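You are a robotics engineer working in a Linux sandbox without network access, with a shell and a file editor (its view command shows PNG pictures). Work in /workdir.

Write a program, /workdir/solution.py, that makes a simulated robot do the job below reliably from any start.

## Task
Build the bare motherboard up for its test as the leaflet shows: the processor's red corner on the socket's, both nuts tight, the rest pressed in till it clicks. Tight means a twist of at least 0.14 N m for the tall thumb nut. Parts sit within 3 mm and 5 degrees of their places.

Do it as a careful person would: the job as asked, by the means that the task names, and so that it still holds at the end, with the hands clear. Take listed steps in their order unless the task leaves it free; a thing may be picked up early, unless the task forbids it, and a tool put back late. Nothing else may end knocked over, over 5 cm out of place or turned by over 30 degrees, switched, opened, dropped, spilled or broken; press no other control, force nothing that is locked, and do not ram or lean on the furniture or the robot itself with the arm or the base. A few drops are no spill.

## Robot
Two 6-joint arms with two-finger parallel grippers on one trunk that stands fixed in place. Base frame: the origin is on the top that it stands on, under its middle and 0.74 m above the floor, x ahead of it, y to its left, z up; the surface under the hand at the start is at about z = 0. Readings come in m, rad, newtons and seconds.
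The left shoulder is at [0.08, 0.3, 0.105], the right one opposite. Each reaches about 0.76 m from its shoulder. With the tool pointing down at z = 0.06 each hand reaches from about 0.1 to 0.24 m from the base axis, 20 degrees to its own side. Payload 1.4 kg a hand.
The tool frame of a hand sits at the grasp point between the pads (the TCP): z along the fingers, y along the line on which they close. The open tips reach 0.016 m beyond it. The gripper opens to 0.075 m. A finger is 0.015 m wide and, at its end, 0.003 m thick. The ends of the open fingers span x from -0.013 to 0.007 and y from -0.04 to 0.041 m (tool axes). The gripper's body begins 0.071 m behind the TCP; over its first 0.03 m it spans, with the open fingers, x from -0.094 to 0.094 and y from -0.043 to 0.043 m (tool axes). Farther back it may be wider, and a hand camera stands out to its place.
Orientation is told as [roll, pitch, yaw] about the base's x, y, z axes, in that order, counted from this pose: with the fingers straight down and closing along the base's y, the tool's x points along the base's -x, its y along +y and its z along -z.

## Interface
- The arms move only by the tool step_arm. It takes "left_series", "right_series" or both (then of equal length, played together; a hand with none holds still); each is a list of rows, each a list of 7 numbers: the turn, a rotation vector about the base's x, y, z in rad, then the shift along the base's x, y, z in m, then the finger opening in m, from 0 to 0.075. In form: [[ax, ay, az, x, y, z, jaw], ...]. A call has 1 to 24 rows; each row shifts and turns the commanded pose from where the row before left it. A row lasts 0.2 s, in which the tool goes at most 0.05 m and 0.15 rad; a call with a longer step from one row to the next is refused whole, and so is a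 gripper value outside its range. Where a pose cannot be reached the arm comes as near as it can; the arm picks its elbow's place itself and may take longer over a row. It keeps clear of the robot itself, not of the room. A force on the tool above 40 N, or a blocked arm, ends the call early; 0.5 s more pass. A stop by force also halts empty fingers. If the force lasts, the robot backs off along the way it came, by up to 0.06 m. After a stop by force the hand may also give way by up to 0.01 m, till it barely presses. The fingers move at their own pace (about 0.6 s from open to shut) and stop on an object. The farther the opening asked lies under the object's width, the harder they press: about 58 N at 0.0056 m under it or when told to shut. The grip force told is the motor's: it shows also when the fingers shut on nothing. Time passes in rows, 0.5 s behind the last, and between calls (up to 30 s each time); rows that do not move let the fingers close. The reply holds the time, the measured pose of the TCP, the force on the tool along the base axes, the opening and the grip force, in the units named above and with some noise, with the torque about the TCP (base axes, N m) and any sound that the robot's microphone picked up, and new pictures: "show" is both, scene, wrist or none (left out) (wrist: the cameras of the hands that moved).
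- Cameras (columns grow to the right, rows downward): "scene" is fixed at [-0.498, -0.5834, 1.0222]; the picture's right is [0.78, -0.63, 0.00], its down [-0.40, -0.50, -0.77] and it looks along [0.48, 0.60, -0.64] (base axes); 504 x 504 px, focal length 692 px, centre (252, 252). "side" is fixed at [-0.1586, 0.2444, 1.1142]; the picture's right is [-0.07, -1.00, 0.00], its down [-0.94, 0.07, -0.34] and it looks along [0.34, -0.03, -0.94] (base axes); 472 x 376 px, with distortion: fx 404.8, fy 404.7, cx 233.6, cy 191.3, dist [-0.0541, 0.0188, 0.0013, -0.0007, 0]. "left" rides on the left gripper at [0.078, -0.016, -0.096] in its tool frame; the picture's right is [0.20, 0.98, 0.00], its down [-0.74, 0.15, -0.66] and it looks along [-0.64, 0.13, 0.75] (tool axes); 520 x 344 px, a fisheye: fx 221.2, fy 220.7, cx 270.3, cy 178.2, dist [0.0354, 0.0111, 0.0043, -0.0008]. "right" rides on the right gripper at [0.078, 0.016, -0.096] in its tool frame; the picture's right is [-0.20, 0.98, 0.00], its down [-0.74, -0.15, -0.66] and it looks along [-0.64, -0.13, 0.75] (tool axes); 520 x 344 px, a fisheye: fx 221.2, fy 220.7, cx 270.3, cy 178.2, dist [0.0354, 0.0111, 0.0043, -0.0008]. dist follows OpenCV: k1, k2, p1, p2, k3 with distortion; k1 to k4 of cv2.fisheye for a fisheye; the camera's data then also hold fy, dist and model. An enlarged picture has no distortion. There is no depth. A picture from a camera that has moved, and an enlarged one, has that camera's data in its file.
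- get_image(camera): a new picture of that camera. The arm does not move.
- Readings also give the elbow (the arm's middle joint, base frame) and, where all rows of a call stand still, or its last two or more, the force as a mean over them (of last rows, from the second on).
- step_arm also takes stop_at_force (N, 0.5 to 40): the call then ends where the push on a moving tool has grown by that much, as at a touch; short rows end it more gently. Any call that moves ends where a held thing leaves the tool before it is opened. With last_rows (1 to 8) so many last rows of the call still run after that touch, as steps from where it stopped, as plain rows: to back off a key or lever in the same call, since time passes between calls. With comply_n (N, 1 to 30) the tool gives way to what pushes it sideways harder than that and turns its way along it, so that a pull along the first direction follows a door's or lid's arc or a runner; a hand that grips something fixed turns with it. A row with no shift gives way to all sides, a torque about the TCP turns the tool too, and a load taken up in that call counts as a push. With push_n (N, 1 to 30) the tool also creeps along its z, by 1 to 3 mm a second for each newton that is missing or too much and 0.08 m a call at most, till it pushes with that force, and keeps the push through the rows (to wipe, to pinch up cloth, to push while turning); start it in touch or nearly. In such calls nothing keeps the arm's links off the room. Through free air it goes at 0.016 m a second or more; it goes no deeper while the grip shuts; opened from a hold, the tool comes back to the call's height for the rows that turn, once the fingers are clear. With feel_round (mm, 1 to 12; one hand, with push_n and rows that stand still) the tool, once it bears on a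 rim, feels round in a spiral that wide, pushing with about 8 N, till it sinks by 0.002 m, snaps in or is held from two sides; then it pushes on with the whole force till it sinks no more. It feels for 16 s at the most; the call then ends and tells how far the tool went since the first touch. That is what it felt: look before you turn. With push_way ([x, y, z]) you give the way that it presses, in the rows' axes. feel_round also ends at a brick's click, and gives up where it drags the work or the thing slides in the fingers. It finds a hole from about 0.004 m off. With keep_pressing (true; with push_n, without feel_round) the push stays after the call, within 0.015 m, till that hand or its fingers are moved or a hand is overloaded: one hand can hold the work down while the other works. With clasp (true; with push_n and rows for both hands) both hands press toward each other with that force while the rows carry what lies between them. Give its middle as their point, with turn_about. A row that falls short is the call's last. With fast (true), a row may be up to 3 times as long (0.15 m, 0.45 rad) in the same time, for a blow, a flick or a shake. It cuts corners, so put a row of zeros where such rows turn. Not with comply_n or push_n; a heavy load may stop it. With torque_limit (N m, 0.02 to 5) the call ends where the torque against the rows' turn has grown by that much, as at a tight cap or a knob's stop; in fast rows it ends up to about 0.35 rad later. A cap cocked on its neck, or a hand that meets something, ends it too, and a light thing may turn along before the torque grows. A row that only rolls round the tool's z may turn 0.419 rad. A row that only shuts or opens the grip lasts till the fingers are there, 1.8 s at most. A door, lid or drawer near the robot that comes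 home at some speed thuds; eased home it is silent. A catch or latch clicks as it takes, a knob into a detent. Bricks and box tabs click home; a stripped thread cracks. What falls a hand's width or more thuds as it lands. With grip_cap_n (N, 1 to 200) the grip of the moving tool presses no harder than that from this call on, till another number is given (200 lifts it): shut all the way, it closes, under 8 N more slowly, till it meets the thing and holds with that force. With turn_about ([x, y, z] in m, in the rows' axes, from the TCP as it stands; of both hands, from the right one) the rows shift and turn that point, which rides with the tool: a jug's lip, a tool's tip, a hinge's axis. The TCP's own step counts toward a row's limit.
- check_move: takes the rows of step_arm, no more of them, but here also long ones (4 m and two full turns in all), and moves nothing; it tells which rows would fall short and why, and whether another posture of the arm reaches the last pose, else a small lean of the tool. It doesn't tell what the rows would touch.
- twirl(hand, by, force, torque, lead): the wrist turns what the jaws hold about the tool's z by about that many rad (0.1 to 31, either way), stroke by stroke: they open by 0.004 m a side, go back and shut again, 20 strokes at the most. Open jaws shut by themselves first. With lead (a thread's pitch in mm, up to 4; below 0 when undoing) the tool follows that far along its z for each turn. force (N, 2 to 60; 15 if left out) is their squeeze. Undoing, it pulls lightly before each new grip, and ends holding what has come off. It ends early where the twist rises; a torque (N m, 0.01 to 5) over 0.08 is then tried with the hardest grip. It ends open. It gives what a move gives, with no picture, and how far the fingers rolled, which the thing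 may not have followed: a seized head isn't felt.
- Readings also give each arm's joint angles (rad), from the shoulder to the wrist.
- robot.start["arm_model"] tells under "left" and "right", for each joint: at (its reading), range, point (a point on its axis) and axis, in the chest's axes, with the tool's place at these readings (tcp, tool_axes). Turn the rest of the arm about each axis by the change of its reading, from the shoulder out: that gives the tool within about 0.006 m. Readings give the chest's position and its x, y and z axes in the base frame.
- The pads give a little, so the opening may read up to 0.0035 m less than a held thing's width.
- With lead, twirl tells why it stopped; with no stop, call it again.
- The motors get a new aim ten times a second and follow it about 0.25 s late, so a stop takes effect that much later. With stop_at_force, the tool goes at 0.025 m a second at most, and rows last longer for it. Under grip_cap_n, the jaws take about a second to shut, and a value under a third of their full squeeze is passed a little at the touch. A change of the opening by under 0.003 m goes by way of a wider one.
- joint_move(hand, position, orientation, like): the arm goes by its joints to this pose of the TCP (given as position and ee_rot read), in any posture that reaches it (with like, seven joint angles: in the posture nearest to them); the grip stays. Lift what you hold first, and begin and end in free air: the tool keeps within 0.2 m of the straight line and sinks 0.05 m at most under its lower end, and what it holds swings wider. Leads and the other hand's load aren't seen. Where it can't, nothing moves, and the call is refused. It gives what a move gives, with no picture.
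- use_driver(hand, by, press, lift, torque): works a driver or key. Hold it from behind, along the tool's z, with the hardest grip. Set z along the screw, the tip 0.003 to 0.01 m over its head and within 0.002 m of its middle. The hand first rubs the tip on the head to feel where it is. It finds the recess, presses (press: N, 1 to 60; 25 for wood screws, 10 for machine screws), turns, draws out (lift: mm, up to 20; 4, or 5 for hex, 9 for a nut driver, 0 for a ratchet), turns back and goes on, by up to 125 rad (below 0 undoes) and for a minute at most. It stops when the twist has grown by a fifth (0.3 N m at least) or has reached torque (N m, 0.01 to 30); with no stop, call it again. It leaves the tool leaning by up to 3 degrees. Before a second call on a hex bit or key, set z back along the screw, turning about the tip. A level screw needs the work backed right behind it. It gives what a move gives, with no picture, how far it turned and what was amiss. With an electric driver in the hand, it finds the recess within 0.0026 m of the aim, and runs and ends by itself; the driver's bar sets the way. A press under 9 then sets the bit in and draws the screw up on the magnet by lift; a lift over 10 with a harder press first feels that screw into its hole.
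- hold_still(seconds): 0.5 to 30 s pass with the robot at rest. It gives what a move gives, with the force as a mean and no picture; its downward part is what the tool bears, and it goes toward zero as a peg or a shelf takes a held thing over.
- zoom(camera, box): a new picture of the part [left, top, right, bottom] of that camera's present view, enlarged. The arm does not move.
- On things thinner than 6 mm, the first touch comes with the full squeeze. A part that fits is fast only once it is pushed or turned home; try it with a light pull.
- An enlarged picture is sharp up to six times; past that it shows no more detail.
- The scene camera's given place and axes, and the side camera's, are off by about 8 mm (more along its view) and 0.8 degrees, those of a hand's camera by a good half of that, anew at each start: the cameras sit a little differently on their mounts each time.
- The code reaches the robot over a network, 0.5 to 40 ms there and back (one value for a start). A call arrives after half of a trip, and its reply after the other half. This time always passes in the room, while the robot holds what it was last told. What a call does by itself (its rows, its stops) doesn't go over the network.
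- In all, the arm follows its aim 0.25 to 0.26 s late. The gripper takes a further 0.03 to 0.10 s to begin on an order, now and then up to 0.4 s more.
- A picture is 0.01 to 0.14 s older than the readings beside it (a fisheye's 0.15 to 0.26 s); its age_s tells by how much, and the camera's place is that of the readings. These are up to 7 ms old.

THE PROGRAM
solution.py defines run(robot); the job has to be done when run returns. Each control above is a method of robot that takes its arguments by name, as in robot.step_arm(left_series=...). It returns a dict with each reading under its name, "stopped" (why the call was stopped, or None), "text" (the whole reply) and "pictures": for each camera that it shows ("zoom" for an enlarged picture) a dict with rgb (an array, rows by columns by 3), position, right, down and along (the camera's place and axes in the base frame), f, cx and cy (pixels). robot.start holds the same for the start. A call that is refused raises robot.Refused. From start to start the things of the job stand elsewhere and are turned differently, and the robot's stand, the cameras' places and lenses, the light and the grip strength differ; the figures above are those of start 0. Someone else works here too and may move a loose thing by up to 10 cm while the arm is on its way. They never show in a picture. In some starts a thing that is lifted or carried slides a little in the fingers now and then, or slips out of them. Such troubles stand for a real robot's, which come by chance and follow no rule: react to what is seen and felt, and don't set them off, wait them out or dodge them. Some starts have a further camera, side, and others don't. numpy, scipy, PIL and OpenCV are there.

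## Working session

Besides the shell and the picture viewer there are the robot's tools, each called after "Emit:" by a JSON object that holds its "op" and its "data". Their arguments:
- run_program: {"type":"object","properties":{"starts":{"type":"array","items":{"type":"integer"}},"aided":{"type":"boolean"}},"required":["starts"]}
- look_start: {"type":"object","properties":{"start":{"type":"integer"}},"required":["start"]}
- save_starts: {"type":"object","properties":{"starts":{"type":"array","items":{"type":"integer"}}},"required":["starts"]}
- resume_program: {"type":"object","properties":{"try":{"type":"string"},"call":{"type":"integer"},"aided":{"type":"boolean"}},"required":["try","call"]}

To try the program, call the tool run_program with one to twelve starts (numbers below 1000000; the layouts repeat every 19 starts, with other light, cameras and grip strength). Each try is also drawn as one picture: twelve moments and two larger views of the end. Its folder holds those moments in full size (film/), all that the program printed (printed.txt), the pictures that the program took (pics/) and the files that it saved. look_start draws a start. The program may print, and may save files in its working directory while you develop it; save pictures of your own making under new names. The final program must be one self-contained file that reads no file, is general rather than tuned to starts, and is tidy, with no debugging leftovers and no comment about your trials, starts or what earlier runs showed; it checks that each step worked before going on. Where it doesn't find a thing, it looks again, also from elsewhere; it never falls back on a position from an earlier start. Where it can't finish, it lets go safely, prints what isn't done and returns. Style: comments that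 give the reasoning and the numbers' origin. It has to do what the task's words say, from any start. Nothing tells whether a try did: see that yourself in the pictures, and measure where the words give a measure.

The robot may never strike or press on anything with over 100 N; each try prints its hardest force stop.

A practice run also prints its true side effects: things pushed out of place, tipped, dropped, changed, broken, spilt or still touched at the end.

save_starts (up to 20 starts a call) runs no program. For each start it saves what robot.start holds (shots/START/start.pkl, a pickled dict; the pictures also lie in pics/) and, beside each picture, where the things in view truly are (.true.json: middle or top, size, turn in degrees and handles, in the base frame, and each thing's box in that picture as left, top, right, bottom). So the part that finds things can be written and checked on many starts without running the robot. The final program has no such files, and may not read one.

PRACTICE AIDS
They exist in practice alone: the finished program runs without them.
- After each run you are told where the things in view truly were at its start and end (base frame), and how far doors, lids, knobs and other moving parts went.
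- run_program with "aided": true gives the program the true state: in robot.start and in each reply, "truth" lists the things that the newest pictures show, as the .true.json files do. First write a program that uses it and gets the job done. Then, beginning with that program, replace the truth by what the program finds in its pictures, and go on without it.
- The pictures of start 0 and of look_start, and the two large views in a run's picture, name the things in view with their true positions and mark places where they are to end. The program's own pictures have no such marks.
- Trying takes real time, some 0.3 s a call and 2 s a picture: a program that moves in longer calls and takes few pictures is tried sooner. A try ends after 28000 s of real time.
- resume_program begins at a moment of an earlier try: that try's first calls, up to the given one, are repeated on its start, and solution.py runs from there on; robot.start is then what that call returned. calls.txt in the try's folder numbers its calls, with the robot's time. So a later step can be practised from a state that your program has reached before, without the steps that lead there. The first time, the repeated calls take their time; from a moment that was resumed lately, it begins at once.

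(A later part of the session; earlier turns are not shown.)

```bash
cd /workdir; cat src/m_handle.py src/n_nuts.py src/o_job.py
```

```text
from l_plan import *


# ---------------------------------------------------------------------------------------------
# Handling a part
# ---------------------------------------------------------------------------------------------

# How far a part may have turned (rad) and shifted (mm) along the tool's axes: if it sits as it was
# taken, if it has slid, and if it has swung. The pads centre it and keep it flat between them.
HOLD_DOUBTS = np.array([[(0.01, 0.015, 0.005), (0.8, 0.25, 0.6)], [(0.03, 0.15, 0.01), (4, 0.3, 4)],
                        [(0.05, 0.5, 0.03), (7, 0.5, 7)]])


def holds_load(arm):
    return arm.opening > max(min(arm.width - 1 * MM, 0.8 * arm.width), 0.2 * MM)


def check_hold(arm):
    """Measures how the load sits in the fingers."""
    thing = arm.load
    arm.bench.wait()
    if not holds_load(arm):
        raise Trouble('it has slipped out of the fingers')
    view = arm.view(thing.points(10 * MM), thing)
    guess, pads, fits = arm.tool @ arm.grasp, (arm.tool @ PAD)[:3, 3], []
    for turn, shift in HOLD_DOUBTS:
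        doubt = carried(carried(spread(turn, shift * MM), turn=arm.tool[:3, :3]), guess[:3, 3] - pads)
        fits.append(fit_edges(view, thing.shape, guess, doubt, 300 if fits else 30))
    slid = np.argmax([quality - 0.06 * k for k, (_, _, quality) in enumerate(fits)])
    frame, _, quality = fits[slid]
    arm.bench.log('hold', thing.name, [f[2] for f in fits], step_between(arm.grasp, inv(arm.tool) @ frame) / MM, at=(thing, frame), view=view)
    if quality < 0.35:
        raise Trouble('it does not sit in the fingers as it should')
    thing.pose, arm.hold = frame, inv(arm.tool) @ frame
    arm.grasp = arm.hold if slid else arm.grasp


def overlap(shape, tool):
    """How far a hand must back off from a grip till its fingers are past the part."""
    x, _, z = apply(inv(tool), shape.edge_points).T
    return np.max(np.interp(x / MM, (-55, -9, 10, 40), (-43, 16, 16, -43)) * MM - z)


def best_opening(arm, tool, width):
    """The opening that best shares the room between a part of this width and its neighbours."""
    openings = np.minimum(width + np.arange(3, 12) * MM, WIDEST)
    gaps = [clearance(hand_centres(tool, openings), HAND_RADII, [body]) for body in arm.bench.bodies(arm)]
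    return openings[np.argmin(np.exp(-np.array(gaps) / MM).sum(0))]


def close_on(arm, thing, tool, width):
    """Comes to a pose in the thing's axes, looks at it once more on the way, and shuts the fingers.
    Gives the pose in which they did shut."""
    arm.jaw = best_opening(arm, thing.pose @ tool, width)
    arm.travel(arm.posture(backed(thing.pose @ tool)))
    view = arm.view(thing.points(10 * MM), thing)
    doubt = thing.doubt + carried(view.doubt, thing.pose[:3, 3] - view.eye) + spread(0.01, 0.3 * MM)
    seen, _, quality = fit_edges(view, thing.shape, thing.pose, doubt, 100)
    arm.bench.log('take', thing.name, quality, step_between(thing.pose, seen) / MM, (arm.jaw - width) / MM, at=(thing, seen), view=view)
    if quality < 0.45:
        raise Trouble('it is not where it was seen')
    if not (arm.settle(backed(seen @ tool, min(overlap(thing.shape, tool) + 6 * MM, STANDOFF)), 1.2, 1.2, 0.015)
            and arm.settle(seen @ tool, 0.9, 0.6, 0.015)):
        raise Trouble('something keeps the fingers from it')
    reached = inv(seen) @ arm.tool
    arm.set_jaw(0, grip_cap_n=200)
    arm.bench.log('shut', arm.opening / MM, width / MM, step_between(tool, reached) / MM)
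    return reached


def take(arm, thing, grip):
    tool, width = thing.kind.grips[0][grip], thing.kind.grips[1][grip]
    # Shutting centres the part and squares it to the pads; the rest of the miss stays.
    miss = step_between(PAD, inv(tool) @ close_on(arm, thing, tool, width) @ PAD) * [1, 1, 0, 1, 0, 1]
    # The pads give by about a millimetre.
    if abs(arm.opening + 1 * MM - width) > 3 * MM or arm.opening < 0.2 * MM:
        raise Trouble('the fingers did not shut on it')
    arm.load, arm.width = thing, arm.opening
    arm.hold = arm.grasp = PAD @ inv(tool @ nudged(PAD, miss))


def let_go(arm):
    arm.load = None
    arm.set_jaw(arm.opening + SLACK + 1 * MM)
    arm.glide(backed(arm.tool), 8 * MM)


def pick(arm, thing, grip):
    arm.bench.other(arm).park()
    take(arm, thing, grip)
    arm.shift(STANDOFF * Z, 6 * MM)
    check_hold(arm)


def set_down(arm, frame):
    thing = arm.load
    arm.travel(arm.posture(shifted(frame, STANDOFF * Z) @ inv(arm.hold)))
    arm.settle(shifted(frame, 3 * MM * Z) @ inv(arm.hold), 2, 1, 0.02)
    arm.shift(-3.5 * MM * Z, 2 * MM)
    let_go(arm)
    thing.pose, thing.doubt = frame, spread(0.03, 2 * MM)


def lay_open(bench, thing):
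    """Lays a part down in an open place, out of the hand or from where it lies."""
    arm, sides = bench.holder(thing), SIDES
    if not arm:
        arm, tool, opening = rough_grip(bench, thing)
        bench.other(arm).park()
        arm.hold = arm.grasp = inv(close_on(arm, thing, tool, opening - SLACK))
        arm.load, arm.width, sides = thing, arm.opening, [pose(turn=thing.pose[:3, :3])]
        arm.shift(HOVER * Z, 6 * MM)
    set_down(arm, lying_pose(arm, sides))


def hand_over(taker, thing, grip, frame):
    giver = taker.bench.other(taker)
    giver.travel(giver.posture(frame @ inv(giver.hold)))
    check_hold(giver)
    camera = giver.tool @ giver.calibration.eye
    thing.doubt = (carried(giver.calibration.camera_covariance(giver.q, giver.came), thing.pose[:3, 3] - camera[:3, 3])
                   + spread(0.01, 1 * MM))
    take(taker, thing, grip)
    let_go(giver)
    giver.park()
    check_hold(taker)


def hover(arm, goal):
    """Brings the load over its seat. Gives the seat's pose as this arm has it there."""
    thing, above = arm.load, shifted(goal, (arm.load.kind.entry + HOVER) * Z)
    arm.travel(arm.posture(above @ inv(arm.hold)))
    view = arm.view(around(goal[:3, 3], 0.09))
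    if anchor(view):
        board = arm.learn_from(view)  # DEV
        arm.bench.log('board', step_between(goal, board @ goal) / MM)
        goal = board @ goal  # DEV: goal = arm.learn_from(view) @ goal
    check_hold(arm)
    lowest = arm.posture(shifted(goal, thing.kind.drop * Z) @ inv(arm.hold))
    if arm.clearance(lowest, arm.opening, arm.bench.bodies(arm)) < -1.5 * MM:
        raise Trouble('as it is held, the fingers would not let it down')
    return goal


def press_home(arm, goal):
    """Lowers the load from just over its seat and presses ever harder. Tells whether it went home."""
    bench, thing, kind, clicks = arm.bench, arm.load, arm.load.kind, arm.bench.clicks

    def height():
        return thing.pose[2, 3] - goal[2, 3]

    def upright():
        return shifted(goal, max(height(), -2 * MM) * Z) @ inv(arm.hold)

    def home():
        return bench.clicks > clicks if kind.clicks else height() - kind.drop < min(kind.entry / 2, 2.5 * MM)

    for _ in range(4):
        arm.shift(-min(kind.entry + 4 * MM, 9 * MM) / 4 * Z)
        # A slanted hand that is sent on down would shove the part off the rim that it has met.
        if height() > kind.entry - 1 * MM and norm((thing.pose - goal)[:2, 3]) > 1.5 * MM:
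            break
    bench.log('down', step_between(goal, thing.pose) / MM)
    if 5 * MM < height() < kind.entry - 3 * MM:  # it is on the studs
        arm.shift((kind.drop - height()) * Z, 2.5 * MM)
        # A hole can catch on a stud's shoulder. A push to each side in turn slides it off.
        for way in (X, Y, -X, -Y, 0):
            arm.slide(arm.leaning(shifted(goal, kind.drop * Z) @ inv(arm.hold), arm.hold[:3, 3], 3 * way - Z), 5 * MM)
            bench.log('wiggle', step_between(goal, thing.pose) / MM, at=(thing, thing.pose))
    # The latches take up to 14 N. A part that bears on the rim is not pressed as hard.
    for force in (3, 6, 10, 15, 20) if kind.clicks else (2, 5):
        if home() and (kind.clicks or kind.drop or force > 2) or (force > 10 and height() > kind.entry - 1.2 * MM):
            break
        arm.slide(arm.leaning(upright(), arm.hold[:3, 3], -force * Z), 4 * MM, rest=1)
        bench.log('push', force, step_between(goal, thing.pose) / MM, np.array(bench.robot.last[arm.side + '_force']))
    done = home()
    arm.glide(upright() if done else arm.tool, 4 * MM)
    return done or bench.clicks > clicks


def insert(arm, goal):
    """Puts the load in its seat. If it stays on the rim, it is tried a little farther aside each time."""
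    share, way = sunflower(8)
    for aside in np.r_[[(0, 0)], 1.7 * MM * np.sqrt(share) * way]:
        aim = shifted(hover(arm, goal), np.r_[aside, 0])
        for above, sideways, upright in ((7, 1, 3), (2.3, 0.45, 1.1)):
            arm.settle(shifted(aim, (arm.load.kind.entry + above * MM) * Z) @ inv(arm.hold),
                       sideways, upright, 0.008, arm.hold[:3, 3])
        arm.bench.log('hover', aside / MM, step_between(aim, arm.load.pose) / MM)
        if press_home(arm, aim):
            return let_go(arm)
        arm.shift((aim[2, 3] + arm.load.kind.entry + HOVER - arm.load.pose[2, 3]) * Z, 5 * MM)
    raise Trouble('it does not go into its seat')


def sits(kind, frame, goal):
    """Whether every corner of a part at this pose is down and where it belongs."""
    # What has clicked is down; what lies on a rim is too high by its entry.
    highest = 3 * MM if kind.clicks else min(0.6 * kind.entry, 2.5 * MM)
    off = apply(frame @ kind.turns, kind.shape.corners) - apply(goal, kind.shape.corners)
    return ((off[..., 2] < highest) & (norm(off[..., :2]) < 3 * MM)).all(1).any()


def check_seat(bench, thing, goal):
    """Looks at a part that has been let go in its seat; at one with a front and a back, both ways round."""
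    kind, thing.pose = thing.kind, goal
    guesses = goal @ (SPINS[::2] if len(kind.turns) == 1 else SPINS[:1])
    for evidence in bench.close_views(thing):
        seen = best_of(sight(evidence, kind.shape, guess, spread(turn, shift * MM))
                       for guess in guesses for turn, shift in ((0.01, 0.4), (0.03, 1))[:2 - kind.clicks])
        bench.log('seated?', thing.name, seen.quality, seen.quality and step_between(goal, seen.pose) / MM, at=(thing, seen.pose), view=evidence[-1].view)
        if seen.quality > 0.45 and sits(kind, seen.pose, goal):
            thing.pose, thing.doubt = seen.pose, seen.doubt
            return
    raise Trouble('it is not in its seat')


def install(bench, thing, seat):
    """Takes a part to its seat from wherever it is. If no grips lead there, or too many tries have
    gone wrong, it is first laid in the open."""
    for _ in range(4):
        holder = bench.holder(thing)
        if not holder:
            bench.locate(thing)
        if thing.pressed and sits(thing.kind, thing.pose, seat):
            return
        thing.pressed, thing.tries = False, thing.tries + 1
        chain = plan_grips(bench, thing, seat) if thing.tries < (3 if holder else 5) else []
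        if chain:
            return follow(bench, thing, chain)
        thing.tries = 0
        lay_open(bench, thing)
    raise Trouble('no grip takes it to its seat')


def follow(bench, thing, chain):
    """Does a chain of steps. If one goes wrong, grips like its own are shunned from then on."""
    tools = thing.kind.grips[0]
    for how, arm, grip, frame in chain:
        try:
            if how == 'rest':
                set_down(bench.holder(thing), frame)
            if how == 'hand':
                hand_over(arm, thing, grip, frame)
            elif how == 'seat':
                insert(arm, frame)
                thing.pressed = True
                check_seat(bench, thing, frame)
            else:
                pick(arm, thing, grip)
        except Trouble:
            shift, turn = gap_between(tools, tools[grip])
            alike = np.exp(-(shift / (10 * MM)) ** 2 - (turn / 0.4) ** 2)
            thing.shunned = thing.shunned + np.outer([each is arm for each in bench.arms], alike)
            raise


def recover(bench):
    """After trouble, empty hands draw back and park, and a hand with a load lifts it clear."""
    bench.wait()
    for arm in bench.arms:
        if arm.load and not holds_load(arm):
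            thing, arm.load = arm.load, None
            thing.pose = grounded(thing.shape, thing.pose[None], True)[0]
    for arm in sorted(bench.arms, key=lambda arm: bool(arm.load)):
        if not arm.load and arm.jaw == 0:
            arm.set_jaw(arm.opening + SLACK)
        if arm.clearance(arm.q, arm.opening, bench.bodies(arm), loaded=True) < 8 * MM:
            arm.shift(20 * MM * (Z if arm.load else -arm.tool[:3, 2]), 5 * MM)
        if not arm.load:
            arm.park()
from m_handle import *


# ---------------------------------------------------------------------------------------------
# Turning the thumb nuts
# ---------------------------------------------------------------------------------------------

PITCH = 0.7 * MM     # of the M4 studs
BAR_TOP = 46.3 * MM  # where a nut meets the cooler's bar
# The twist is read with some 0.06 N m of the wrist's friction in it, and 0.03 N m of noise. At this
# reading the nut bears the 0.14 N m that is asked for, and half as much again.
TIGHT = 0.28


def over_nut(nut, yaws, rise=0.0):
    """Tool poses with the fingertips 7 mm down the nut's head, but above the cooler's rim."""
    tips = max(nut.pose[2, 3] + 30 * MM, 75.5 * MM)
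    return pose([*nut.pose[:2, 3], tips + TIP + rise], rot(np.outer(yaws, Z)) @ np.diag([-1.0, 1, -1]))


def longest_stroke(bench, nut):
    """The arm that can turn the nut farthest at a time, and the clockwise yaws of its stroke."""
    yaws, strokes = np.arange(0, -4 * np.pi, -1 / 16), []
    for arm in bench.arms:
        q, room = arm.calibration.posture(np.array([over_nut(nut, yaws, rise) for rise in (0, 12 * MM)]))
        free = ((room > 0.04) & (guard_gap(arm.linkage, q) > 25 * MM) & (np.abs(q[..., 5]) < 1.8)).all(0)
        strokes += [(arm, run[1:]) for run in np.split(yaws, np.flatnonzero(~free))]
    arm, yaws = max(strokes, key=lambda stroke: len(stroke[1]))
    if len(yaws) < 6:
        raise Trouble('no hand can turn it')
    return arm, yaws


def stroke(arm, nut, yaws, firmly):
    """Grips the nut, turns it and goes back. A light grip slips before it can do harm; a firm one
    turns step by step and stops once the nut is tight. Gives the angle and the highest twist."""
    def aims(rise):
        return arm.linkage.tool(arm.calibration.posture(over_nut(nut, yaws, rise))[0])

    arm.bench.other(arm).park()
    arm.jaw = 26 * MM
    arm.travel(arm.posture(over_nut(nut, yaws, 12 * MM)[0]))
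    if not all(arm.settle(over_nut(nut, yaws, rise)[0], 1.3, 1.2, 0.02) for rise in (10 * MM, 0)):
        raise Trouble('something keeps the fingers from it')
    arm.set_jaw(0, grip_cap_n=200 if firmly else 10)
    turning, k, twists = aims(-1.5 * MM), 0, [0.0]  # a little low, so that the thread bites
    while k < len(yaws) - 1 and twists[-1] < TIGHT:
        snug = twists[-1] > 0.6 * TIGHT or k < 2
        end = min(k + (1 if snug else 3) if firmly else len(yaws), len(yaws) - 1)
        arm.play(turning[end:k:-2][::-1])
        twist = arm.twist
        if twist > 0.8 * TIGHT:
            arm.bench.wait()  # the nut creeps on for a moment, and a second reading evens out the noise
        k, twists = end, twists + [(twist + arm.twist) / 2]
    arm.bench.log('stroke', firmly, k, (np.array(twists[1:]) * 100).astype(int), arm.opening / MM, at=(nut, nut.pose))
    arm.glide(arm.tool)
    arm.set_jaw(26 * MM)
    arm.shift(12 * MM * Z)
    arm.play(aims(12 * MM)[k::-2])
    angle = yaws[0] - yaws[k]
    nut.pose[2, 3] = max(nut.pose[2, 3] - angle / (2 * np.pi) * PITCH, BAR_TOP)
    return angle, max(twists)


def start_nut(bench, nut, seat):
    """Sets a nut on its stud, which then tells its place better than any picture."""
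    install(bench, nut, seat)
    nut.pose = seat.copy()


def run_down(bench, nut):
    """Spins a nut down to just short of the bar: tight on one side alone, it would tip the cooler."""
    arm, yaws = longest_stroke(bench, nut)
    while nut.pose[2, 3] > BAR_TOP + 1.2 * MM:
        stroke(arm, nut, yaws, False)


def tighten(bench, nuts):
    """The nuts take turns, a stroke each, which keeps the cooler level. As each may ease the other,
    this goes on till both are tight at once, or have long been so nearly tight that the pads slip."""
    strokes, total, firm = [longest_stroke(bench, nut) for nut in nuts], 0.0, [0, 0]
    for k in itertools.cycle((1, 0)):
        angle, twist = stroke(strokes[k][0], nuts[k], strokes[k][1], True)
        total += angle
        firm[k] = firm[k] + (3 if twist >= TIGHT and angle < 1 else 1) if twist > 0.8 * TIGHT else 0
        if min(firm) >= 3:
            return
        if total > 120:  # rad: more than both whole threads
            raise Trouble('a nut does not get tight')
from n_nuts import *


# ---------------------------------------------------------------------------------------------
# The job
# ---------------------------------------------------------------------------------------------

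def raise_hands(bench):
    """Lifts each hand and tips it outward, so that its camera looks past the table. Cloth that
    stays on a finger even then would be dragged over the work, so that hand is put back."""
    for arm in bench.arms[::-1]:
        first = arm.linkage.tool(arm.first_q)
        for tilt in (0.35, 0.7, 0.2):
            arm.slide(nudged(first, (0, -tilt, 0, 0, 0, 0.11)), 30 * MM)
            if not arm.snagged():
                break
        else:
            arm.slide(first, 30 * MM)
            raise Stuck('a finger of the %s hand is caught in the laundry' % arm.side)


def get_ready(bench):
    """Finds the board, and each camera's place on its hand."""
    bench.find_board()
    for arm in bench.arms:
        for swing in (0, 0.6, -0.6):  # the fingers may not stand out against what lies behind them
            arm.travel(arm.RESTING + (0, 0, 0, 0, swing, 0))
            if arm.find_fingers():
                break


def find_parts(bench):
    bench.place_stand()
    for _ in range(2):
        missing = [thing for thing in bench.things if thing.pose is None]
        if missing:
            bench.search(missing)


def check_cooler(bench, cooler, nuts):
    """Tight nuts must also be down on the bar, and the cooler still in its seat."""
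    for thing in nuts + [cooler]:
        check_seat(bench, thing, thing.pose)


def fit_fan(bench, fan, cooler):
    """The fan sits in the cooler, wherever the nuts have drawn that."""
    place = min(COOLER.seats[0] @ COOLER.turns, key=lambda place: gap_between(place, cooler.pose)[1])
    install(bench, fan, cooler.pose @ inv(place) @ FAN.seats[0])


def steps(bench):
    """The leaflet's steps in their order: what each is called, and a function with its arguments."""
    def of(kind):
        return [thing for thing in bench.things if thing.kind is kind]

    yield 'raising the hands', raise_hands
    yield 'finding the board', get_ready
    for arm in bench.arms:
        yield 'calibrating the %s arm' % arm.side, Bench.calibrate, arm
    yield 'finding the parts', find_parts
    for kind in KINDS:
        for thing, seat in zip(of(kind), kind.seats):
            if kind is NUT:
                yield 'setting a nut on', start_nut, thing, seat
                yield 'running the nut down', run_down, thing
            elif kind is FAN:
                yield 'fitting the fan', fit_fan, thing, *of(COOLER)
            else:
                yield 'fitting the ' + kind.name, install, thing, seat
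        if kind is NUT:
            yield 'tightening the nuts', tighten, of(NUT)
            yield 'checking the cooler', check_cooler, *of(COOLER), of(NUT)


def persist(bench, name, action, *arguments):
    """Does a step, and after trouble begins it anew. Tells whether it was done."""
    for attempt in range(10):
        try:
            if attempt:
                recover(bench)
            action(bench, *arguments)
            return True
        except (Trouble, bench.robot.Refused, ValueError) as trouble:  # the last, from a fit that breaks down
            bench.log('TROUBLE', name, trouble)
            print('%s: %s' % (name, trouble))
    return False


def clear_hands(bench):
    for arm in bench.arms:
        if arm.load:
            lay_open(bench, arm.load)
    recover(bench)


def run(robot):
    bench = Bench(robot)
    left = list(steps(bench))
    try:
        while left and persist(bench, *left[0]):
            left.pop(0)
        if not persist(bench, 'clearing the hands', clear_hands):
            left.append(['clearing the hands'])
    except Stuck as reason:
        print('Stopped: %s.' % reason)
    print('Not done: ' + ', '.join(step[0] for step in left) if left else 'The board is built up.')
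```

```bash
cd /workdir; cat src/i_search.py src/d_station.py src/e_hand.py
```

```text
from h_edges import *
from collections import namedtuple


# ---------------------------------------------------------------------------------------------
# Finding: poses are sought at which a shape's colours explain the pictures better than what is
# known to be there. The best of them are then measured by their edges.
# ---------------------------------------------------------------------------------------------

# A pixel's tone is the brightness, red less green, and blue less green of log(value + 12).
# For each of COLOURS: its usual tone and the spread about it, read from pictures.
TONES = np.array([(4.53, -0.265, -0.16, 0.20, 0.03, 0.025), (5.10, 0.03, -0.11, 0.22, 0.025, 0.025),
                  (3.55, 0.00, -0.05, 0.45, 0.06, 0.05), (4.90, 0.02, -0.13, 0.35, 0.04, 0.05),
                  (4.55, -0.05, -0.11, 0.50, 0.11, 0.05), (4.10, 0.95, -0.14, 0.40, 0.30, 0.08),
                  (4.30, 0.20, -1.00, 0.45, 0.10, 0.25), (3.75, 0.33, 0.60, 0.45, 0.13, 0.20),
                  (4.25, -0.38, -0.32, 0.30, 0.11, 0.07), (4.43, -0.28, 0.26, 0.25, 0.11, 0.11)],
                 np.float32)


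def tones_of(rgb):
    red, green, blue = np.moveaxis(np.log(rgb + np.float32(12)), -1, 0)
    return np.stack([(red + green + blue) / 3, red - green, blue - green], -1)


def sunflower(count):
    """Evenly spread points: shares from 0 to 1, each with a direction in the plane."""
    angles = np.arange(count) * np.pi * (3 - np.sqrt(5))
    return (np.arange(count)[:, None] + 0.5) / count, np.c_[np.cos(angles), np.sin(angles)]


@lru_cache(None)
def looks(shape, count=64):
    """Ways all round a shape, and for each some points that show, their colours and the area.
    Small marks tell most, so a rare colour gets more points than its share."""
    share, round_about = sunflower(150)
    ways = np.c_[2 * np.sqrt(share * (1 - share)) * round_about, 1 - 2 * share]
    share, round_about = sunflower(16 * count)
    points, colours, areas = [], [], []
    for axes in facing(ways):
        eye = shape.middle + 20 * shape.radius * axes[:, 2]
        rays = shape.middle - eye + shape.radius * np.sqrt(share) * round_about @ axes[:, :2].T
        reach, colour = shape.cast(eye, rays)
        hits = np.flatnonzero(colour >= 0)
        hits = hits[np.argsort(colour[hits], kind='stable')]
        weights = np.cumsum(np.maximum(np.bincount(colour[hits]) / len(hits), 0.02)[colour[hits]] ** -0.5)
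        some = hits[np.searchsorted(weights, (np.arange(count) + 0.5) / count * weights[-1])]
        points.append(eye + reach[some, None] * rays[some])
        colours.append(colour[some])
        areas.append(np.pi * shape.radius ** 2 * len(hits) / len(rays))
    return ways, np.array(points, np.float32), np.array(colours), np.array(areas)


class Evidence:
    """A view at half its size. For each pixel: the log likelihood of each colour (`fits`) and of
    what is known to be there (`known`), and how far off that is."""

    def __init__(self, view):
        self.view = view
        tones = tones_of(cv2.resize(view.rgb, None, fx=0.5, fy=0.5, interpolation=cv2.INTER_AREA))
        self.depth = np.full(tones.shape[:2], np.inf, np.float32)
        colour = self.paint(view.blockers)
        # Mat and table tell this picture's exposure and colour cast.
        plain = np.isin(colour, (0, 1))
        if plain.mean() > 0.05:
            tones -= np.clip(np.median(tones[plain] - TONES[colour[plain], :3], 0),
                             (-0.6, -0.08, -0.08), (0.6, 0.08, 0.08))
        # Student's law, since shadows and glare are common, over a floor for what is none of these.
        off = (tones[..., None, :] - TONES[:, :3]) / TONES[:, 3:]
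        fits = (1 + dot(off, off) / 5) ** -4 / TONES[:, 3:].prod(1)
        fits[..., COLOURS.index('metal')] += 0.3 * fits[..., :2].sum(-1)  # it mirrors mat and table
        fits[..., COLOURS.index('white')] += 0.8 * fits[..., 1]  # and this is much like the table
        fits = np.log(fits + 1)
        self.fits = np.dstack([fits, fits.max(-1)]).astype(np.float16)
        self.known = np.zeros(self.depth.shape, np.float32)
        self.explain(np.where(colour < 0, OTHER, colour))

    def rays(self):
        pixels = 2 * np.stack(np.indices(self.depth.shape)[::-1], -1).reshape(-1, 2) + 0.5
        return np.c_[(pixels - self.view.centre) / self.view.f, np.ones(len(pixels))] @ self.view.camera[:3, :3].T

    def paint(self, bodies):
        depth, colour = (a.reshape(self.depth.shape) for a in cast(self.view.eye, self.rays(), bodies))
        colour[depth > self.depth] = -1
        self.depth = np.minimum(depth, self.depth)
        return colour

    def explain(self, colour):
        """Counts these colours as known, also a little beside where they are expected."""
        for k in np.unique(colour[colour >= 0]):
            near = cv2.dilate(np.uint8(colour == k), np.ones((3, 3))) > 0
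            self.known[near] = np.maximum(self.known, self.fits[..., k])[near]

    def pass_over(self, shape, frame):
        self.explain(np.where(self.paint([(shape, frame)]) < 0, -1, OTHER))

    def weigh(self, shape, frames):
        """For each pose: the log odds of its colours against what is known, times its area; their
        log odds against the colours that fit best; and how well this view shows it."""
        ways, points, colours, areas = looks(shape)
        view, result = self.view, np.zeros((3, len(frames)))
        centres = apply(frames, shape.middle)
        sharp = np.minimum(view.f * max(MM, shape.radius / 60) / norm(centres - view.eye), 1) ** 2
        some = np.flatnonzero(view.holds(view.pixels(centres), -30) & (sharp > 0.2))
        way = np.argmax(np.einsum('nij,ni->nj', frames[some, :3, :3], view.eye - centres[some]) @ ways.T, 1)
        x, y, z = np.moveaxis(apply(np.float32(inv(view.camera) @ frames[some]), points[way]), -1, 0)
        column, row = (np.int32((view.f * along / np.maximum(z, 0.01) + centre + 0.5) / 2)
                       for along, centre in zip((x, y), view.centre.tolist()))
        height, width = self.depth.shape
        shows = (row > 0) & (row < height) & (column > 0) & (column < width)
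        pixel = (row * width + column) * shows
        shows &= z < self.depth.ravel()[pixel] + 3 * MM
        own, best = (self.fits.ravel()[pixel * len(COLOURS) + k] for k in (colours[way], OTHER))
        odds, likeness = ((np.clip(own - against, -3, 3, dtype=np.float32) * shows).mean(1)
                          for against in (self.known.ravel()[pixel], best))
        result[:, some] = sharp[some] * [odds * areas[way], likeness, shows.mean(1)]
        return result

    def clues(self, shape):
        """The rays of the pixels whose surroundings speak for the shape's colours, and how much."""
        shares = np.bincount(looks(shape)[2].ravel(), minlength=len(COLOURS))
        odds = sum(np.sqrt(shares[k] / shares.sum()) * np.clip(self.fits[..., k] - self.known - 1, 0, 2)
                   for k in np.flatnonzero(shares))
        strength = (cv2.blur(odds, (3, 3)) ** 2).ravel()
        return self.rays()[strength > 0.1], strength[strength > 0.1]


def support(evidence, shape, frames):
    odds, _, shown = sum(each.weigh(shape, frames) for each in evidence)
    return odds / (shown + 0.5)


def covers(shape, points):
    """Which points lie over or under the shape's bounding box."""
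    return (np.abs(points - shape.middle) < shape.half)[..., :2].all(-1)


def ground(points):
    """The height of the table, the mat or the board under these points."""
    return np.where(covers(BOARD, points), PCB_TOP, MAT_TOP * covers(MAT, points)) * MM


def grounded(shape, frames, dropped):
    """The poses lifted out of the ground; those marked as dropped are also let down onto it."""
    points = apply(frames, shape.edge_points[:48])
    rise = (ground(points) - points[..., 2]).max(-1)
    return shifted(frames, np.where(dropped, rise, np.maximum(rise, 0))[:, None] * Z)


def climb(evidence, shape, frames, counts, random, loose=True):
    """Lets each pose try random steps, ever smaller, and keeps ever fewer of the best."""
    for size, count in zip(np.geomspace(0.45, 0.05, len(counts)), counts):
        steps = random.normal(size=(5, len(frames), 6)) * size * random.random((5, len(frames), 1))
        level = (random.random(steps.shape[:2]) < 0.5) | (not loose)
        steps[level] *= (0, 0, 1.5, 1, 1, 0)
        steps[0], level[0] = 0, False
        steps[..., 3:] *= 0.7 * shape.radius
        tried = (nudged(frames @ pose(shape.middle), steps) @ pose(-shape.middle)).reshape(-1, 4, 4)
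        tried = grounded(shape, tried, level.ravel()) if loose else tried
        scores = support(evidence, shape, tried).reshape(5, -1)
        best = np.argsort(-scores.max(0))[:count]
        frames, scores = tried.reshape(5, -1, 4, 4)[scores.argmax(0)[best], best], scores.max(0)[best]
    return frames, scores


SIDES = pose(turn=Rotation.create_group('O').as_matrix())  # the 24 ways to lay down a box
SPINS = turned(np.outer(np.arange(8) * np.pi / 4, Z))


def candidates(evidence, kind, random, barred):
    """A few unlike poses of a loose part that its colours speak for, away from barred places."""
    shape, count = kind.shape, 4000
    clues = [each.clues(shape) for each in evidence]
    eyes = np.concatenate([0 * rays + each.view.eye for each, (rays, _) in zip(evidence, clues)])
    rays, strength = map(np.concatenate, zip(*clues))
    heights = random.uniform(0.005, 0.05, len(rays))
    places = eyes + rays * ((heights - eyes[:, 2]) / np.minimum(rays[:, 2], -0.01))[:, None]
    strength *= covers(UNSEEN, places)
    for place in barred:
        strength *= norm(places - place) > shape.radius + 20 * MM
    if not strength.any():
        return []
    places = places[random.choice(len(rays), count, p=strength / strength.sum())]
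    sides = np.where(random.random((count, 1, 1)) < 0.3, np.eye(4), SIDES[random.integers(24, size=count)])
    frames = pose(places, rot(np.outer(random.uniform(0, 2 * np.pi, count), Z))) @ sides @ pose(-shape.middle)
    frames = grounded(shape, frames, True)
    frames = frames[np.argsort(-support(evidence, shape, frames))[:300]]
    frames = climb(evidence, shape, frames, (200, 120, 80, 50, 30, 20, 10, 10), random)[0]
    # Colours hardly tell one side from another, so the best pose is tried on all of its sides.
    frames = np.r_[frames, frames[0] @ pose(shape.middle) @ SIDES @ pose(-shape.middle)]
    frames, scores = climb(evidence, shape, frames, [len(frames)] * 20, random)
    unlike = []
    for frame in frames[scores > 0.6 * max(scores[0], 0)]:
        if all(gap_between(frame @ kind.turns, other)[1].min() > 0.35 for other in unlike):
            unlike.append(frame)
    return unlike[:12]


# A sighting's merit ranks it among others; its quality is the share of its edges that were found.
Sighting = namedtuple('Sighting', 'merit quality pose doubt', defaults=(-np.inf, 0.0, None, None))


def best_of(sightings):
    return max(sightings, key=lambda sighting: sighting.merit, default=Sighting())


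def sight(evidence, shape, guess, doubt):
    """Measures a guessed pose in the sharpest views, and tells how edges and colours bear it out."""
    shown = np.array([each.weigh(shape, guess[None])[2, 0] for each in evidence])
    if shown.sum() < 0.4:
        return Sighting()
    sharp = shown * [each.view.f / norm(each.view.eye - guess[:3, 3]) for each in evidence]
    views = [evidence[k].view for k in np.argsort(-sharp)[:4] if sharp[k] > 0.4 * sharp.max()]
    frame, left, qualities = measure(views, shape, guess, carried(doubt, -guess[:3, :3] @ shape.middle))
    _, likeness, shown = sum(each.weigh(shape, frame[None])[:, 0] for each in evidence)
    # A plain underside fits wherever the top does, so it counts how many edges a pose explains.
    edges = np.mean([len(view.edges_of(shape, frame, 9999)[0]) for view in views]) / len(shape.edge_points)
    merit = ((qualities.mean() - 0.45) * np.sqrt(edges / 0.4) + 0.3 * likeness / (shown + 0.01)
             + 0.06 * (frame[2, 2] > 0.8) - 0.15 * max(1.5 - shown, 0))
    return Sighting(merit, qualities.mean(), frame, left)


def levelled(shape, frame):
    """The pose laid on its nearest side, on the ground."""
    up = np.r_[frame[:3, :3].T, -frame[:3, :3].T]
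    level = nudged(frame @ pose(shape.middle), np.r_[np.cross(up[np.argmax(up[:, 2])], Z), 0, 0, 0])
    return grounded(shape, level[None] @ pose(-shape.middle), True)[0]


def seek(evidence, kind, random, expected=None):
    """The best sighting of a loose part. Look-alikes are passed over, one place after another."""
    shape, barred, best = kind.shape, [], Sighting()

    def bettered(guesses, turn, shift):
        return best_of([best] + [sight(evidence, shape, guess, spread(turn, shift * MM)) for guess in guesses])

    def varied(changes):
        return best.pose @ pose(shape.middle) @ changes @ pose(-shape.middle)

    if expected is not None:
        best = bettered([expected], 0.02, 0.7)
    while len(barred) < (5 if best.merit < 0.33 and expected is None else 1):
        guesses = candidates(evidence, kind, random, barred)
        if not guesses:
            break
        best = bettered(guesses, 0.1, 2)
        barred.append(apply(guesses[0], shape.middle))
    if best.pose is not None:
        # Fins and slits catch a fit a little beside the truth, so it is begun anew from all round.
        best = bettered(varied(nudged(np.eye(4), np.c_[np.zeros((6, 3)), around(np.zeros(3), 3 * MM)])), 0.05, 1)
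        best = bettered([levelled(shape, best.pose)], np.array([0.01, 0.01, 0.05]), np.array([1.5, 1.5, 0.3]))
        # A tongue tells one side from another only once the rest of the part is in place.
        best = bettered(varied(np.r_[SPINS, SPINS[::2] @ turned(np.pi * X)]), 0.1, 0.7)
    return best


def board_by_colour(view):
    """Where the view, laid flat, is most like a blue board in the middle of a green mat, with its
    ports on the far side; and how much of the mat shows there."""
    cell, count = 5 * MM, 160
    grid = np.dstack([*np.mgrid[-count:count + 1, -count:count + 1] * cell, np.full((2 * count + 1,) * 2, 22 * MM)])
    tones = tones_of(view.smooth)
    # The brightest things are white, which tells the colour cast.
    tones -= np.median(tones[tones[..., 0] >= np.percentile(tones[..., 0], 90)], 0)
    teal, blue = tones[..., 1] < -0.14, tones[..., 2] > 0.1
    flat = cv2.remap(np.float32(np.dstack([teal & blue, teal & ~blue])) - np.float32(0.2),
                     np.float32(view.pixels(grid)), None, cv2.INTER_LINEAR)
    finds = []
    for yaw in np.arange(-44, 45, 2) * DEG:
        local = grid[count // 2:-count // 2, count // 2:-count // 2] @ rot(Z * yaw)
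        board, mat = (np.float32(covers(shape, local)) for shape in (BOARD, MAT))
        score = sum(cv2.filter2D(flat[..., k], -1, pattern, borderType=cv2.BORDER_CONSTANT)
                    for k, pattern in enumerate((2 * board, mat - 2 * board))) / mat.sum()
        at = np.unravel_index(np.argmax(score), score.shape)
        finds.append((pose(grid[at] * [1, 1, 0], rot(Z * yaw)), score[at]))
    return max(finds, key=lambda find: find[1])
from c_shapes import *


# ---------------------------------------------------------------------------------------------
# The test station, measured from close pictures. Its frame is the program's world frame: the
# origin is on the table under the board's middle, x points to the ports, z up.
# ---------------------------------------------------------------------------------------------

MAT_TOP, PCB_TOP = 12.0, 31.0


def board_solids():
    def on_pcb(x, y, length, width, height, colour, **more):
        return block(x, y, length, width, PCB_TOP, PCB_TOP + height, colour, **more)

    solids = block(0, 0, 202, 240, MAT_TOP, PCB_TOP - 6, 'black', fillet=2.5)
    solids += block(0, 0, 191.6, 229.6, PCB_TOP - 1, PCB_TOP, 'blue', fillet=0.4)
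    solids += rim(6, -40, 44.3, 44.3, 3, PCB_TOP, PCB_TOP + 6.1, 'white')
    solids += on_pcb(6, -40, 38.3, 38.3, 3.9, 'white')
    solids += block(6, -40, 34, 34, PCB_TOP + 3.9, PCB_TOP + 4, 'gold')
    for x, y, length, width in ((55, -40, 18.5, 60.5), (-68, 86, 36.5, 36.5)):
        solids += rim(x, y, length, width, 2, PCB_TOP, PCB_TOP + 4.3, 'black')
        solids += on_pcb(x, y, length - 4, width - 4, 1.3, 'black', share=0)
    solids += on_pcb(-52, -40, 6, 138.5, 8, 'black') + on_pcb(-75, -40, 6, 138.5, 8, 'black')
    solids += on_pcb(12, 62, 90, 7.9, 11, 'white') + on_pcb(46, 100, 27, 7.8, 10.9, 'black')
    solids += on_pcb(-18, 101, 9.8, 12.8, 8, 'red') + on_pcb(-22, 36, 9.2, 16.8, 8, 'blue')
    solids += on_pcb(-78, 50, 6.8, 14.8, 7.8, 'black') + on_pcb(-34, 84, 14.2, 14.2, 1.3, 'black')
    solids += on_pcb(10, -107.5, 52, 9, 11, 'white')
    solids += rod(28, 36, 20, PCB_TOP, PCB_TOP + 4, 'metal')
    for y, width, height, colour in ((14, 16, 15, 'metal'), (-14, 30, 12, 'blue'),
                                     (-46, 16, 16, 'metal'), (-68, 18, 16, 'metal'),
                                     (-92, 12, 15, 'white')):
        solids += on_pcb(87, y, 17, width, height, colour)
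    capacitors = ([(39, -8 - 9 * k) for k in range(8)] + [(20 + 12 * k, 80) for k in range(4)]
                  + [(50, 30), (60, 30), (52, -92), (62, -92)])
    for x, y in capacitors:
        solids += rod(x, y, 6, PCB_TOP, PCB_TOP + 6, 'metal')
    for x, y in itertools.product((-88, 88), (-106, 106)):
        solids += rod(x, y, 6, PCB_TOP, PCB_TOP + 1.5, 'metal')
    for y in (4, -84):
        solids += rod(6, y, 4, PCB_TOP, PCB_TOP + 24.5, 'metal')
    return solids


def holder_solids():
    """The slots, posts, nest and pins on the mat, in which the parts may be laid out."""
    solids = []
    for x, y, length, width, top in (
            (55.5, 290.3, 90, 7.8, 20.3), (7, 290.3, 6, 8, 42.2), (111.5, 290.3, 6, 8, 42.2),
            (85.4, 232.3, 27, 7.8, 20.3), (60.6, 232.3, 6, 8, 42.2), (108.6, 232.3, 6, 8, 42.2),
            (-4.6, 172.3, 10, 13.2, 20.3), (55.5, 172.3, 7.7, 15.2, 20.3),
            (115.3, 172.3, 9.5, 17.1, 20.3), (97, -245, 6, 139, 21.4), (139, -245, 6, 139, 21.4),
            (-115, -178, 41.4, 41.4, 24)):
        solids += block(x, y, length, width, MAT_TOP, top, 'metal')
    solids += rim(-115, -178, 41.4, 41.4, 1.3, 24, 26.8, 'metal')
    for x, y in ((-27, -165), (33, -165), (-47, -224), (-47, -312), (30, -224), (30, -312)):
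        solids += rod(x, y, 4, MAT_TOP, 25, 'metal')
    return solids


BOARD = Shape(board_solids())
HOLDERS = Shape(holder_solids(), 2)
# The mat bears pale lettering, the table a rectangle of yellow tape.
MAT = Shape(box(-155, 165, -340, 340, 0, MAT_TOP - 1, 'other')
            + box(-155, 165, -340, 340, MAT_TOP - 1, MAT_TOP, 'mat')
            + box(-151, -135, -98, 98, MAT_TOP, MAT_TOP + 0.1, 'metal', share=0), 5)
TABLE = Shape(box(-360, 380, -630, 520, -50, 0, 'table') + rim(-85, 283, 524, 455, 12, 0, 0.1, 'gold'), 100)
# What bounds the work place: the leaflet behind the mat, a wall to its left, laundry to its right.
SURROUNDINGS = Shape(
    [Solid([(x, y, z) for x, z in ((184, 0), (378, 0), (281, 268)) for y in (-222, 204)], 'other'),
     Solid([(x, y, z) for z, half, near in ((0, 140, -365), (100, 110, -400), (145, 60, -440))
            for x in (-half, half) for y in (near, -1000 - near)], 'other')]
    + box(-600, 600, 490, 590, 0, 900, 'other'), 100)
# Till a place has been seen, a part may stand there up to the graphics card's height.
UNSEEN = Shape(box(-330, 300, -480, 485, 0, 80, 'table'), 100)
STATION = [(shape, np.eye(4)) for shape in (BOARD, HOLDERS, MAT, TABLE, SURROUNDINGS)]
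from d_station import *
from functools import cached_property, lru_cache


# ---------------------------------------------------------------------------------------------
# The robot's own bulk, from the task's figures and from pictures of one hand taken by the other.
# A moving arm is a set of balls; what it must keep clear of are solids.
# ---------------------------------------------------------------------------------------------

WIDEST = 75 * MM
TIP = 16 * MM
PAD = pose(0.7 * TIP * Z)  # about the middle of what the pads cover of a part
# Cuts through a shut finger: z, back x, front x, inner y, outer y (tool axes, mm).
FINGER = np.array([(16, -6.3, 6.5, -0.16, 2.84), (-12.2, -30, 7.6, 0.58, 7.14),
                   (-43.3, -51, 8.8, 2.6, 19.1)])
PALM = Shape(box(-94, 9, -50, 50, -85, -44, 'other'), 50)
WRIST = Shape(rod(-44, 0, 62, -200, -85, 'other') + box(-20, 80, -18, 18, -120, -100, 'other')
              + box(74, 102, -28, 28, -120, -90, 'other'), 50)
LINK = Shape(rod(0, 0, 96, -45, 290, 'other'), 50)
MOTOR = Shape(rod(0, 0, 80, -38, 100, 'other'), 50)
FOOT = Shape(rod(0, 0, 84, -103, -45, 'other') + rod(0, 0, 124, -45, 40, 'other')
             + block(0, 0, 80, 208, -105, -102, 'other'), 50)
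MAST = Shape(rod(0, 0, 100, 0, 40, 'other') + rod(0, 0, 84, 40, 85, 'other')
             + [Solid([(x + a, b, z) for x, z in ((0, 85), (-110, 400)) for a in (-25, 25) for b in (-25, 25)],
                      'other')], 50)


@lru_cache(None)
def finger_shape(opening_mm):
    solids = [Solid([(x, way * (opening_mm / 2 + y), z) for z, back, front, inner, outer in cuts
                     for x in (back, front) for y in (inner, outer)], 'black', fillet=0.7)
              for way in (1, -1) for cuts in (FINGER[:2], FINGER[1:])]
    return Shape(solids, 0.5)


def hand_bodies(tool, opening):
    return [(finger_shape(round(2 * opening / MM) / 2), tool), (PALM, tool), (WRIST, tool)]


def hand_ball_table():
    """Rows of x, y, z, radius, and the share of the opening by which the ball moves along y."""
    balls, z = [], 14.6
    while z > -50:
        front, inner, outer = (np.interp(-z, -FINGER[:, 0], FINGER[:, k]) for k in (2, 3, 4))
        back = np.interp(-z, (-16, 3, 19, 31, 39, 44), (-6, -20, -33, -47, -66, -94))
        radius = (outer - inner) / 2
        for x in np.linspace(back + radius, front - radius, 5):
            balls += [(x, way * (inner + radius), z, radius, way / 2) for way in (1, -1)]
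        z -= 1.7 * radius
    balls += [(x, y, -72, 16, 0) for x in (-79, -56, -32, -8) for y in (-28, 0, 28)]
    balls += [(x, 0, -110, 14, 0) for x in (5, 30, 55)] + [(88, y, -105, 17, 0) for y in (-14, 14)]
    balls += [(-44, 0, z, 32, 0) for z in (-105, -135, -165)]
    return np.array(balls) * [MM, MM, MM, MM, 1]


def along_arm(*places):
    """Points along the arm, as mixes of the six points of its skeleton."""
    return np.maximum(1 - np.abs(np.subtract.outer(places, range(6))), 0)


HAND_BALLS = hand_ball_table()
HAND_RADII = HAND_BALLS[:, 3]
OUTER_BALLS = [0, 1, -5, -4]  # the fingertips and the camera, which may meet their own arm
LINK_BALLS = along_arm(0.55, 0.8, 1, 2, 2.25, 2.5, 2.75, 3, 4, 4.5)
LINK_RADIUS = 42 * MM
# The robot keeps about GUARD_STOP clear of itself, by coarser shapes than it has. These balls
# (x, y, z, radius) are fitted to what check_move answers; they foretell nine in ten refusals.
GUARD_STOP = 10 * MM
GUARD_HAND = np.array([(x, way * y, z, radius) for way in (1, -1) for x, y, z, radius in (
    (-66, 37, -63, 32), (-10, 37, -56, 32), (80, 9, -112, 17), (-4, 38, 3, 17), (-44, 0, -140, 34))]) * MM
GUARD_FOOT = np.array([(0, 0, -50, 32), (0, 69, -67, 29), (0, -69, -67, 29)]) * MM
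GUARD_MAST = np.array([(0, 0, 15, 65), (0, 0, 60, 58)]
                      + [(-9 - 10 * k, 0, 100 + 30 * k, 35) for k in range(8)]) * MM
GUARD_LINKS = along_arm(0, 0.2, 0.4, 0.6, 0.8, 1, 2, 2.25, 2.5)


def guard_gap(linkage, q):
    """How far the robot takes the hand to be from its own arm, its foot and the mast."""
    tool, joints = linkage.skeleton(q)
    hand = apply(tool, GUARD_HAND[:, :3])[..., None, :]
    stand = np.r_[GUARD_MAST, GUARD_FOOT + [*linkage.foot, 0]]
    gaps = np.concatenate([norm(hand - (GUARD_LINKS @ joints)[..., None, :, :]) - 34 * MM,
                           norm(hand - stand[:, :3]) - stand[:, 3]], -1)
    return (gaps.min(-1) - GUARD_HAND[:, 3]).min(-1)


def hand_centres(tool, opening):
    spread_out = np.asarray(opening)[..., None, None] * HAND_BALLS[:, 4:] * Y
    return apply(tool, HAND_BALLS[:, :3] + spread_out)
```

```bash
cd /workdir; cat dev/exp8.py; cat dev/trough.py; cat dev/main.py; cat solution.py; cat dev/tfind.py | head -60
```

```text
"""which rough grips does the robot permit in the awkward cases (no motion)"""
from main import *
def run(robot):
    robot=Rec(robot); st=int(os.getcwd().split('start')[-1].split('_')[0])
    for d,k,K in ((('018_start32',15,FAN),) if st==1 else (('018_start20',15,FAN),('018_start22',8,COOLER))):
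        b=undump(glob.glob('/workdir/runs/%s/ck_%d_*'%(d,k))[0],robot); th=[t for t in b.things if t.kind is K][0]
        for a in b.arms: a.note(robot.start); a.aim=a.read
        for _ in range(4 if st==1 else 2):
            n=robot.n
            try: arm,tool,op=rough_grip(b,th); T=inv(b.base)@th.pose@tool; b.log('GOT',d,T[:3,3]/MM,T[:3,2],T[:3,1],op/MM)
            except Trouble: b.log('NONE',d)
from tplan import *
import time
def attempt(b,th,seat):
    c=plan_grips(b,th,seat); return c and '%.1f%s'%(b.out[-1][2],''.join(s.how[0] for s in c[1:-1]))
def rough(b,th,seat):
    t=time.time()
    try: arm,tool,op=rough_grip(b,th)
    except Trouble: return 'NO ROUGH'
    s='rough %.1f %s g%d gap%.1f bite%.1f'%b.out[-2+(arm.side=='right')][1:6]
    arm.load,arm.hold,arm.width=th,inv(tool),op-SLACK
    try: f=lying_pose(arm,[pose(turn=th.pose[:3,:3])])
    except Trouble: arm.load=None; return s+' NO ROOM'
    arm.load=None; s+=' lay %.1f %s'%b.out[-1][1:3]
    if not (th.kind in (GRAPHICS_CARD,NETWORK_CARD,BUZZER,NUT,BUTTON) and np.sort(np.abs(f[2,:3]))[-1]>.98):
        k=np.argmax(np.abs(f[2,:3])); v=f[:3,k]*np.sign(f[2,k]); f=nudged(f,np.r_[unit(np.cross(v,Z))*np.arccos(min(v[2],1)),0,0,0])
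    th.pose=grounded(th.shape,f[None],True)[0]
    return s+' then %s'%attempt(b,th,seat)
if __name__=='__main__':
  for x in sys.argv[1:]:
    st,n=x.split(':'); b=bench(int(st))
    for K in KINDS:
        for th,seat in zip([t for t in b.things if t.kind is K],K.seats):
            if th.name.startswith(n) and th.pose is not None:
                r=attempt(b,th,seat)
                if n or not r or float(r.strip('hr'))>10: print(st,th.name[:5],r or rough(b,th,seat))
            th.pose=seat
"""dev harness: the job with logging, checkpoints, and going on after a failed step"""
import os; os.environ['OMP_NUM_THREADS']='1'
from rec import *
import o_job
from o_job import *
from pcal import board_at
np.set_printoptions(precision=1,suppress=True,linewidth=250)
SKIP_STEPS=()
class Skip(BaseException): pass
class Enough(BaseException): pass
def go(robot,b,first=-1,last=99):
    for k,step in enumerate(list(steps(b)),-1):
        if not first<=k<=last or k in SKIP_STEPS: continue
        dump(b,'ck_%d_%d.pkl'%(k,robot.n)); b.log('STEP',k,step[0])
        robot.step_t=robot.t
        try: ok=persist(b,*step)
        except Skip: ok=False
        if not ok:
            b.log('FAILED',step[0]); print('FAILED',step[0]); persist(b,'clear',clear_hands)
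            if k<4: return
    robot.step_t=robot.t; persist(b,'clear',clear_hands); b.log('END')
def run(robot,resume=None,last=99,wall=3600,step_s=600):
    st=int(os.getcwd().split('start')[-1].split('_')[0]); robot=Rec(robot); robot.origin=board_at(st%19); first=-1
    o_job.print=lambda *a:None
    def watch():
        if time.time()-robot.t0>wall: raise Enough()
    robot.watch=watch; real=o_job.recover
    def limited(b):
        real(b)
        if robot.t-robot.step_t>step_s: robot.step_t=robot.t; raise Skip()
    o_job.recover=limited
    try:
        if resume:
            b=undump(resume,robot); first=int(resume.split('ck_')[1].split('_')[0])
            for x in b.arms: x.note(robot.start)
            robot.start=dict(robot.start,pictures={x.side:x.lens for x in b.arms})
        else: b=Bench(robot)
        go(robot,b,first,last)
    except Enough: robot.log('FAILED wall time'); print('FAILED wall time')
    except Stuck as e: robot.log('FAILED',e); print(e)
    except Exception: robot.log('CRASH',traceback.format_exc()); raise
import os, sys; sys.path.insert(0,'/workdir/dev')
import main
def run(robot):
    st=int(os.getcwd().split('start')[-1].split('_')[0])
    main.run(robot,wall=900 if st%19 in (4,14,15) else 4200,step_s=500)
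import sys; sys.path.insert(0,'/workdir/dev')
from rec import *
from i_search import *
from pcal import crop
np.set_printoptions(precision=2,suppress=True,linewidth=170)
def err(K,F,T):
    c=[(norm(apply(F,K.shape.middle)-t['at'])/MM,gap_between(F@K.turns,G)[1].min()/DEG,q) for k,G,q,t in T if k is K]
    return min(c) if c else (-1,-1,-1)
if __name__=='__main__':
  ims=[]
  for st in map(int,sys.argv[1:]):
    V,close,T=undump('/workdir/dev/views%d.pkl'%st); t0=time.time(); E=[Evidence(v) for v in V]; t1=time.time(); rng=np.random.default_rng(0); out=[]; found=[]
    left=[K for K in sorted(KINDS,key=lambda k:(k is BUTTON,-looks(k.shape)[3].mean())) for _ in K.seats]
    def rep(K,s,tag='',E=E):
        e=err(K,s.pose,T); bad=e[0]>2.5 or e[1]>20; F=s.pose
        if (bad and not (tag=='H' and s.quality<.5)) or (not bad and (s.quality<.65 or s.merit<0.05)): out.append('%s%s q%.2f m%.2f'%(tag,K.name[:4],s.quality,s.merit)+(' %.0fmm %.0f° r%.1f!!'%e if bad else ''))
        if bad and tag!='H':
            e=max(E,key=lambda e:e.weigh(K.shape,F[None])[0,0]); im=crop(e.view,K.shape,F,200,pad=20); cv2.putText(im,'%s%d %s'%(tag,st,K.name[:4]),(0,12),0,.4,(255,0,0)); ims.append(im)
    def known(K,F):
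        found.append((K,F))
        for x in E: x.pass_over(K.shape,F)
    for K in KINDS:
        for h in K.holders:
            s=best_of(sight(E,K.shape,g,spread(.02,.0007)) for g in pose(h)@SPINS[::2])
            if s.pose is None: continue
            rep(K,s,'H')
            if s.quality>.6: left.remove(K); known(K,s.pose)
    for K in left:
            s=seek(E,K,rng); F=s.pose
            if F is None: out.append(K.name+' NONE'); continue
            rep(K,s); known(K,F)
    t2=time.time()
    for (n,v1),(_,v2) in zip(close[::2],close[1::2]):
        c=[(K,F) for K,F in found if n.startswith(K.name)]
        K,F=min(c,key=lambda x:norm(v1.pixels(x[1][:3,3])-260))
        for v in (v1,v2): v.blockers+=[(k.shape,f) for k,f in found if f is not F]
        C=[Evidence(v1),Evidence(v2)]; s=seek(C,K,rng,F)
        if s.pose is None: out.append('C'+K.name+' NONE')
        else: rep(K,s,'C',C)
    print(st,'%.0f %.0f %.0f'%(t1-t0,t2-t1,time.time()-t2),'; '.join(out))
  pickle.dump(ims,open('/tmp/ims%s.pkl'%sys.argv[1],'wb'))
```

```bash
cd /workdir; grep -n "button\|survey" runs/022_start35/printed.txt | cut -c1-200 | head -70; ls runs/022_start35 runs/022_start46 runs/022_start39
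```

```text
1:FAILED fitting the start button
runs/022_start35:
calls.txt
ck_-1_0.pkl
ck_0_6.pkl
ck_10_519.pkl
ck_11_609.pkl
ck_12_650.pkl
ck_13_748.pkl
ck_14_1015.pkl
ck_15_1039.pkl
ck_16_1080.pkl
ck_17_1136.pkl
ck_18_1182.pkl
ck_19_1232.pkl
ck_1_20.pkl
ck_20_1602.pkl
ck_2_51.pkl
ck_3_85.pkl
ck_4_215.pkl
ck_5_267.pkl
ck_6_310.pkl
ck_7_355.pkl
ck_8_402.pkl
ck_9_475.pkl
film
film.png
log.txt
pics
printed.txt
replies.pkl
solution.py
v

runs/022_start39:
calls.txt
ck_-1_0.pkl
ck_0_6.pkl
ck_10_533.pkl
ck_11_624.pkl
ck_12_759.pkl
ck_13_974.pkl
ck_14_1310.pkl
ck_15_1334.pkl
ck_16_1411.pkl
ck_17_1454.pkl
ck_18_1498.pkl
ck_19_1547.pkl
ck_1_20.pkl
ck_2_50.pkl
ck_3_81.pkl
ck_4_138.pkl
ck_5_184.pkl
ck_6_253.pkl
ck_7_356.pkl
ck_8_407.pkl
ck_9_454.pkl
film
film.png
log.txt
pics
printed.txt
replies.pkl
solution.py
v

runs/022_start46:
calls.txt
ck_-1_0.pkl
ck_0_6.pkl
ck_10_483.pkl
ck_11_581.pkl
ck_12_669.pkl
ck_13_846.pkl
ck_14_1154.pkl
ck_15_1180.pkl
ck_1_23.pkl
ck_2_55.pkl
ck_3_88.pkl
ck_4_143.pkl
ck_5_190.pkl
ck_6_263.pkl
ck_7_310.pkl
ck_8_365.pkl
ck_9_419.pkl
film
film.png
log.txt
pics
printed.txt
replies.pkl
solution.py
v
```

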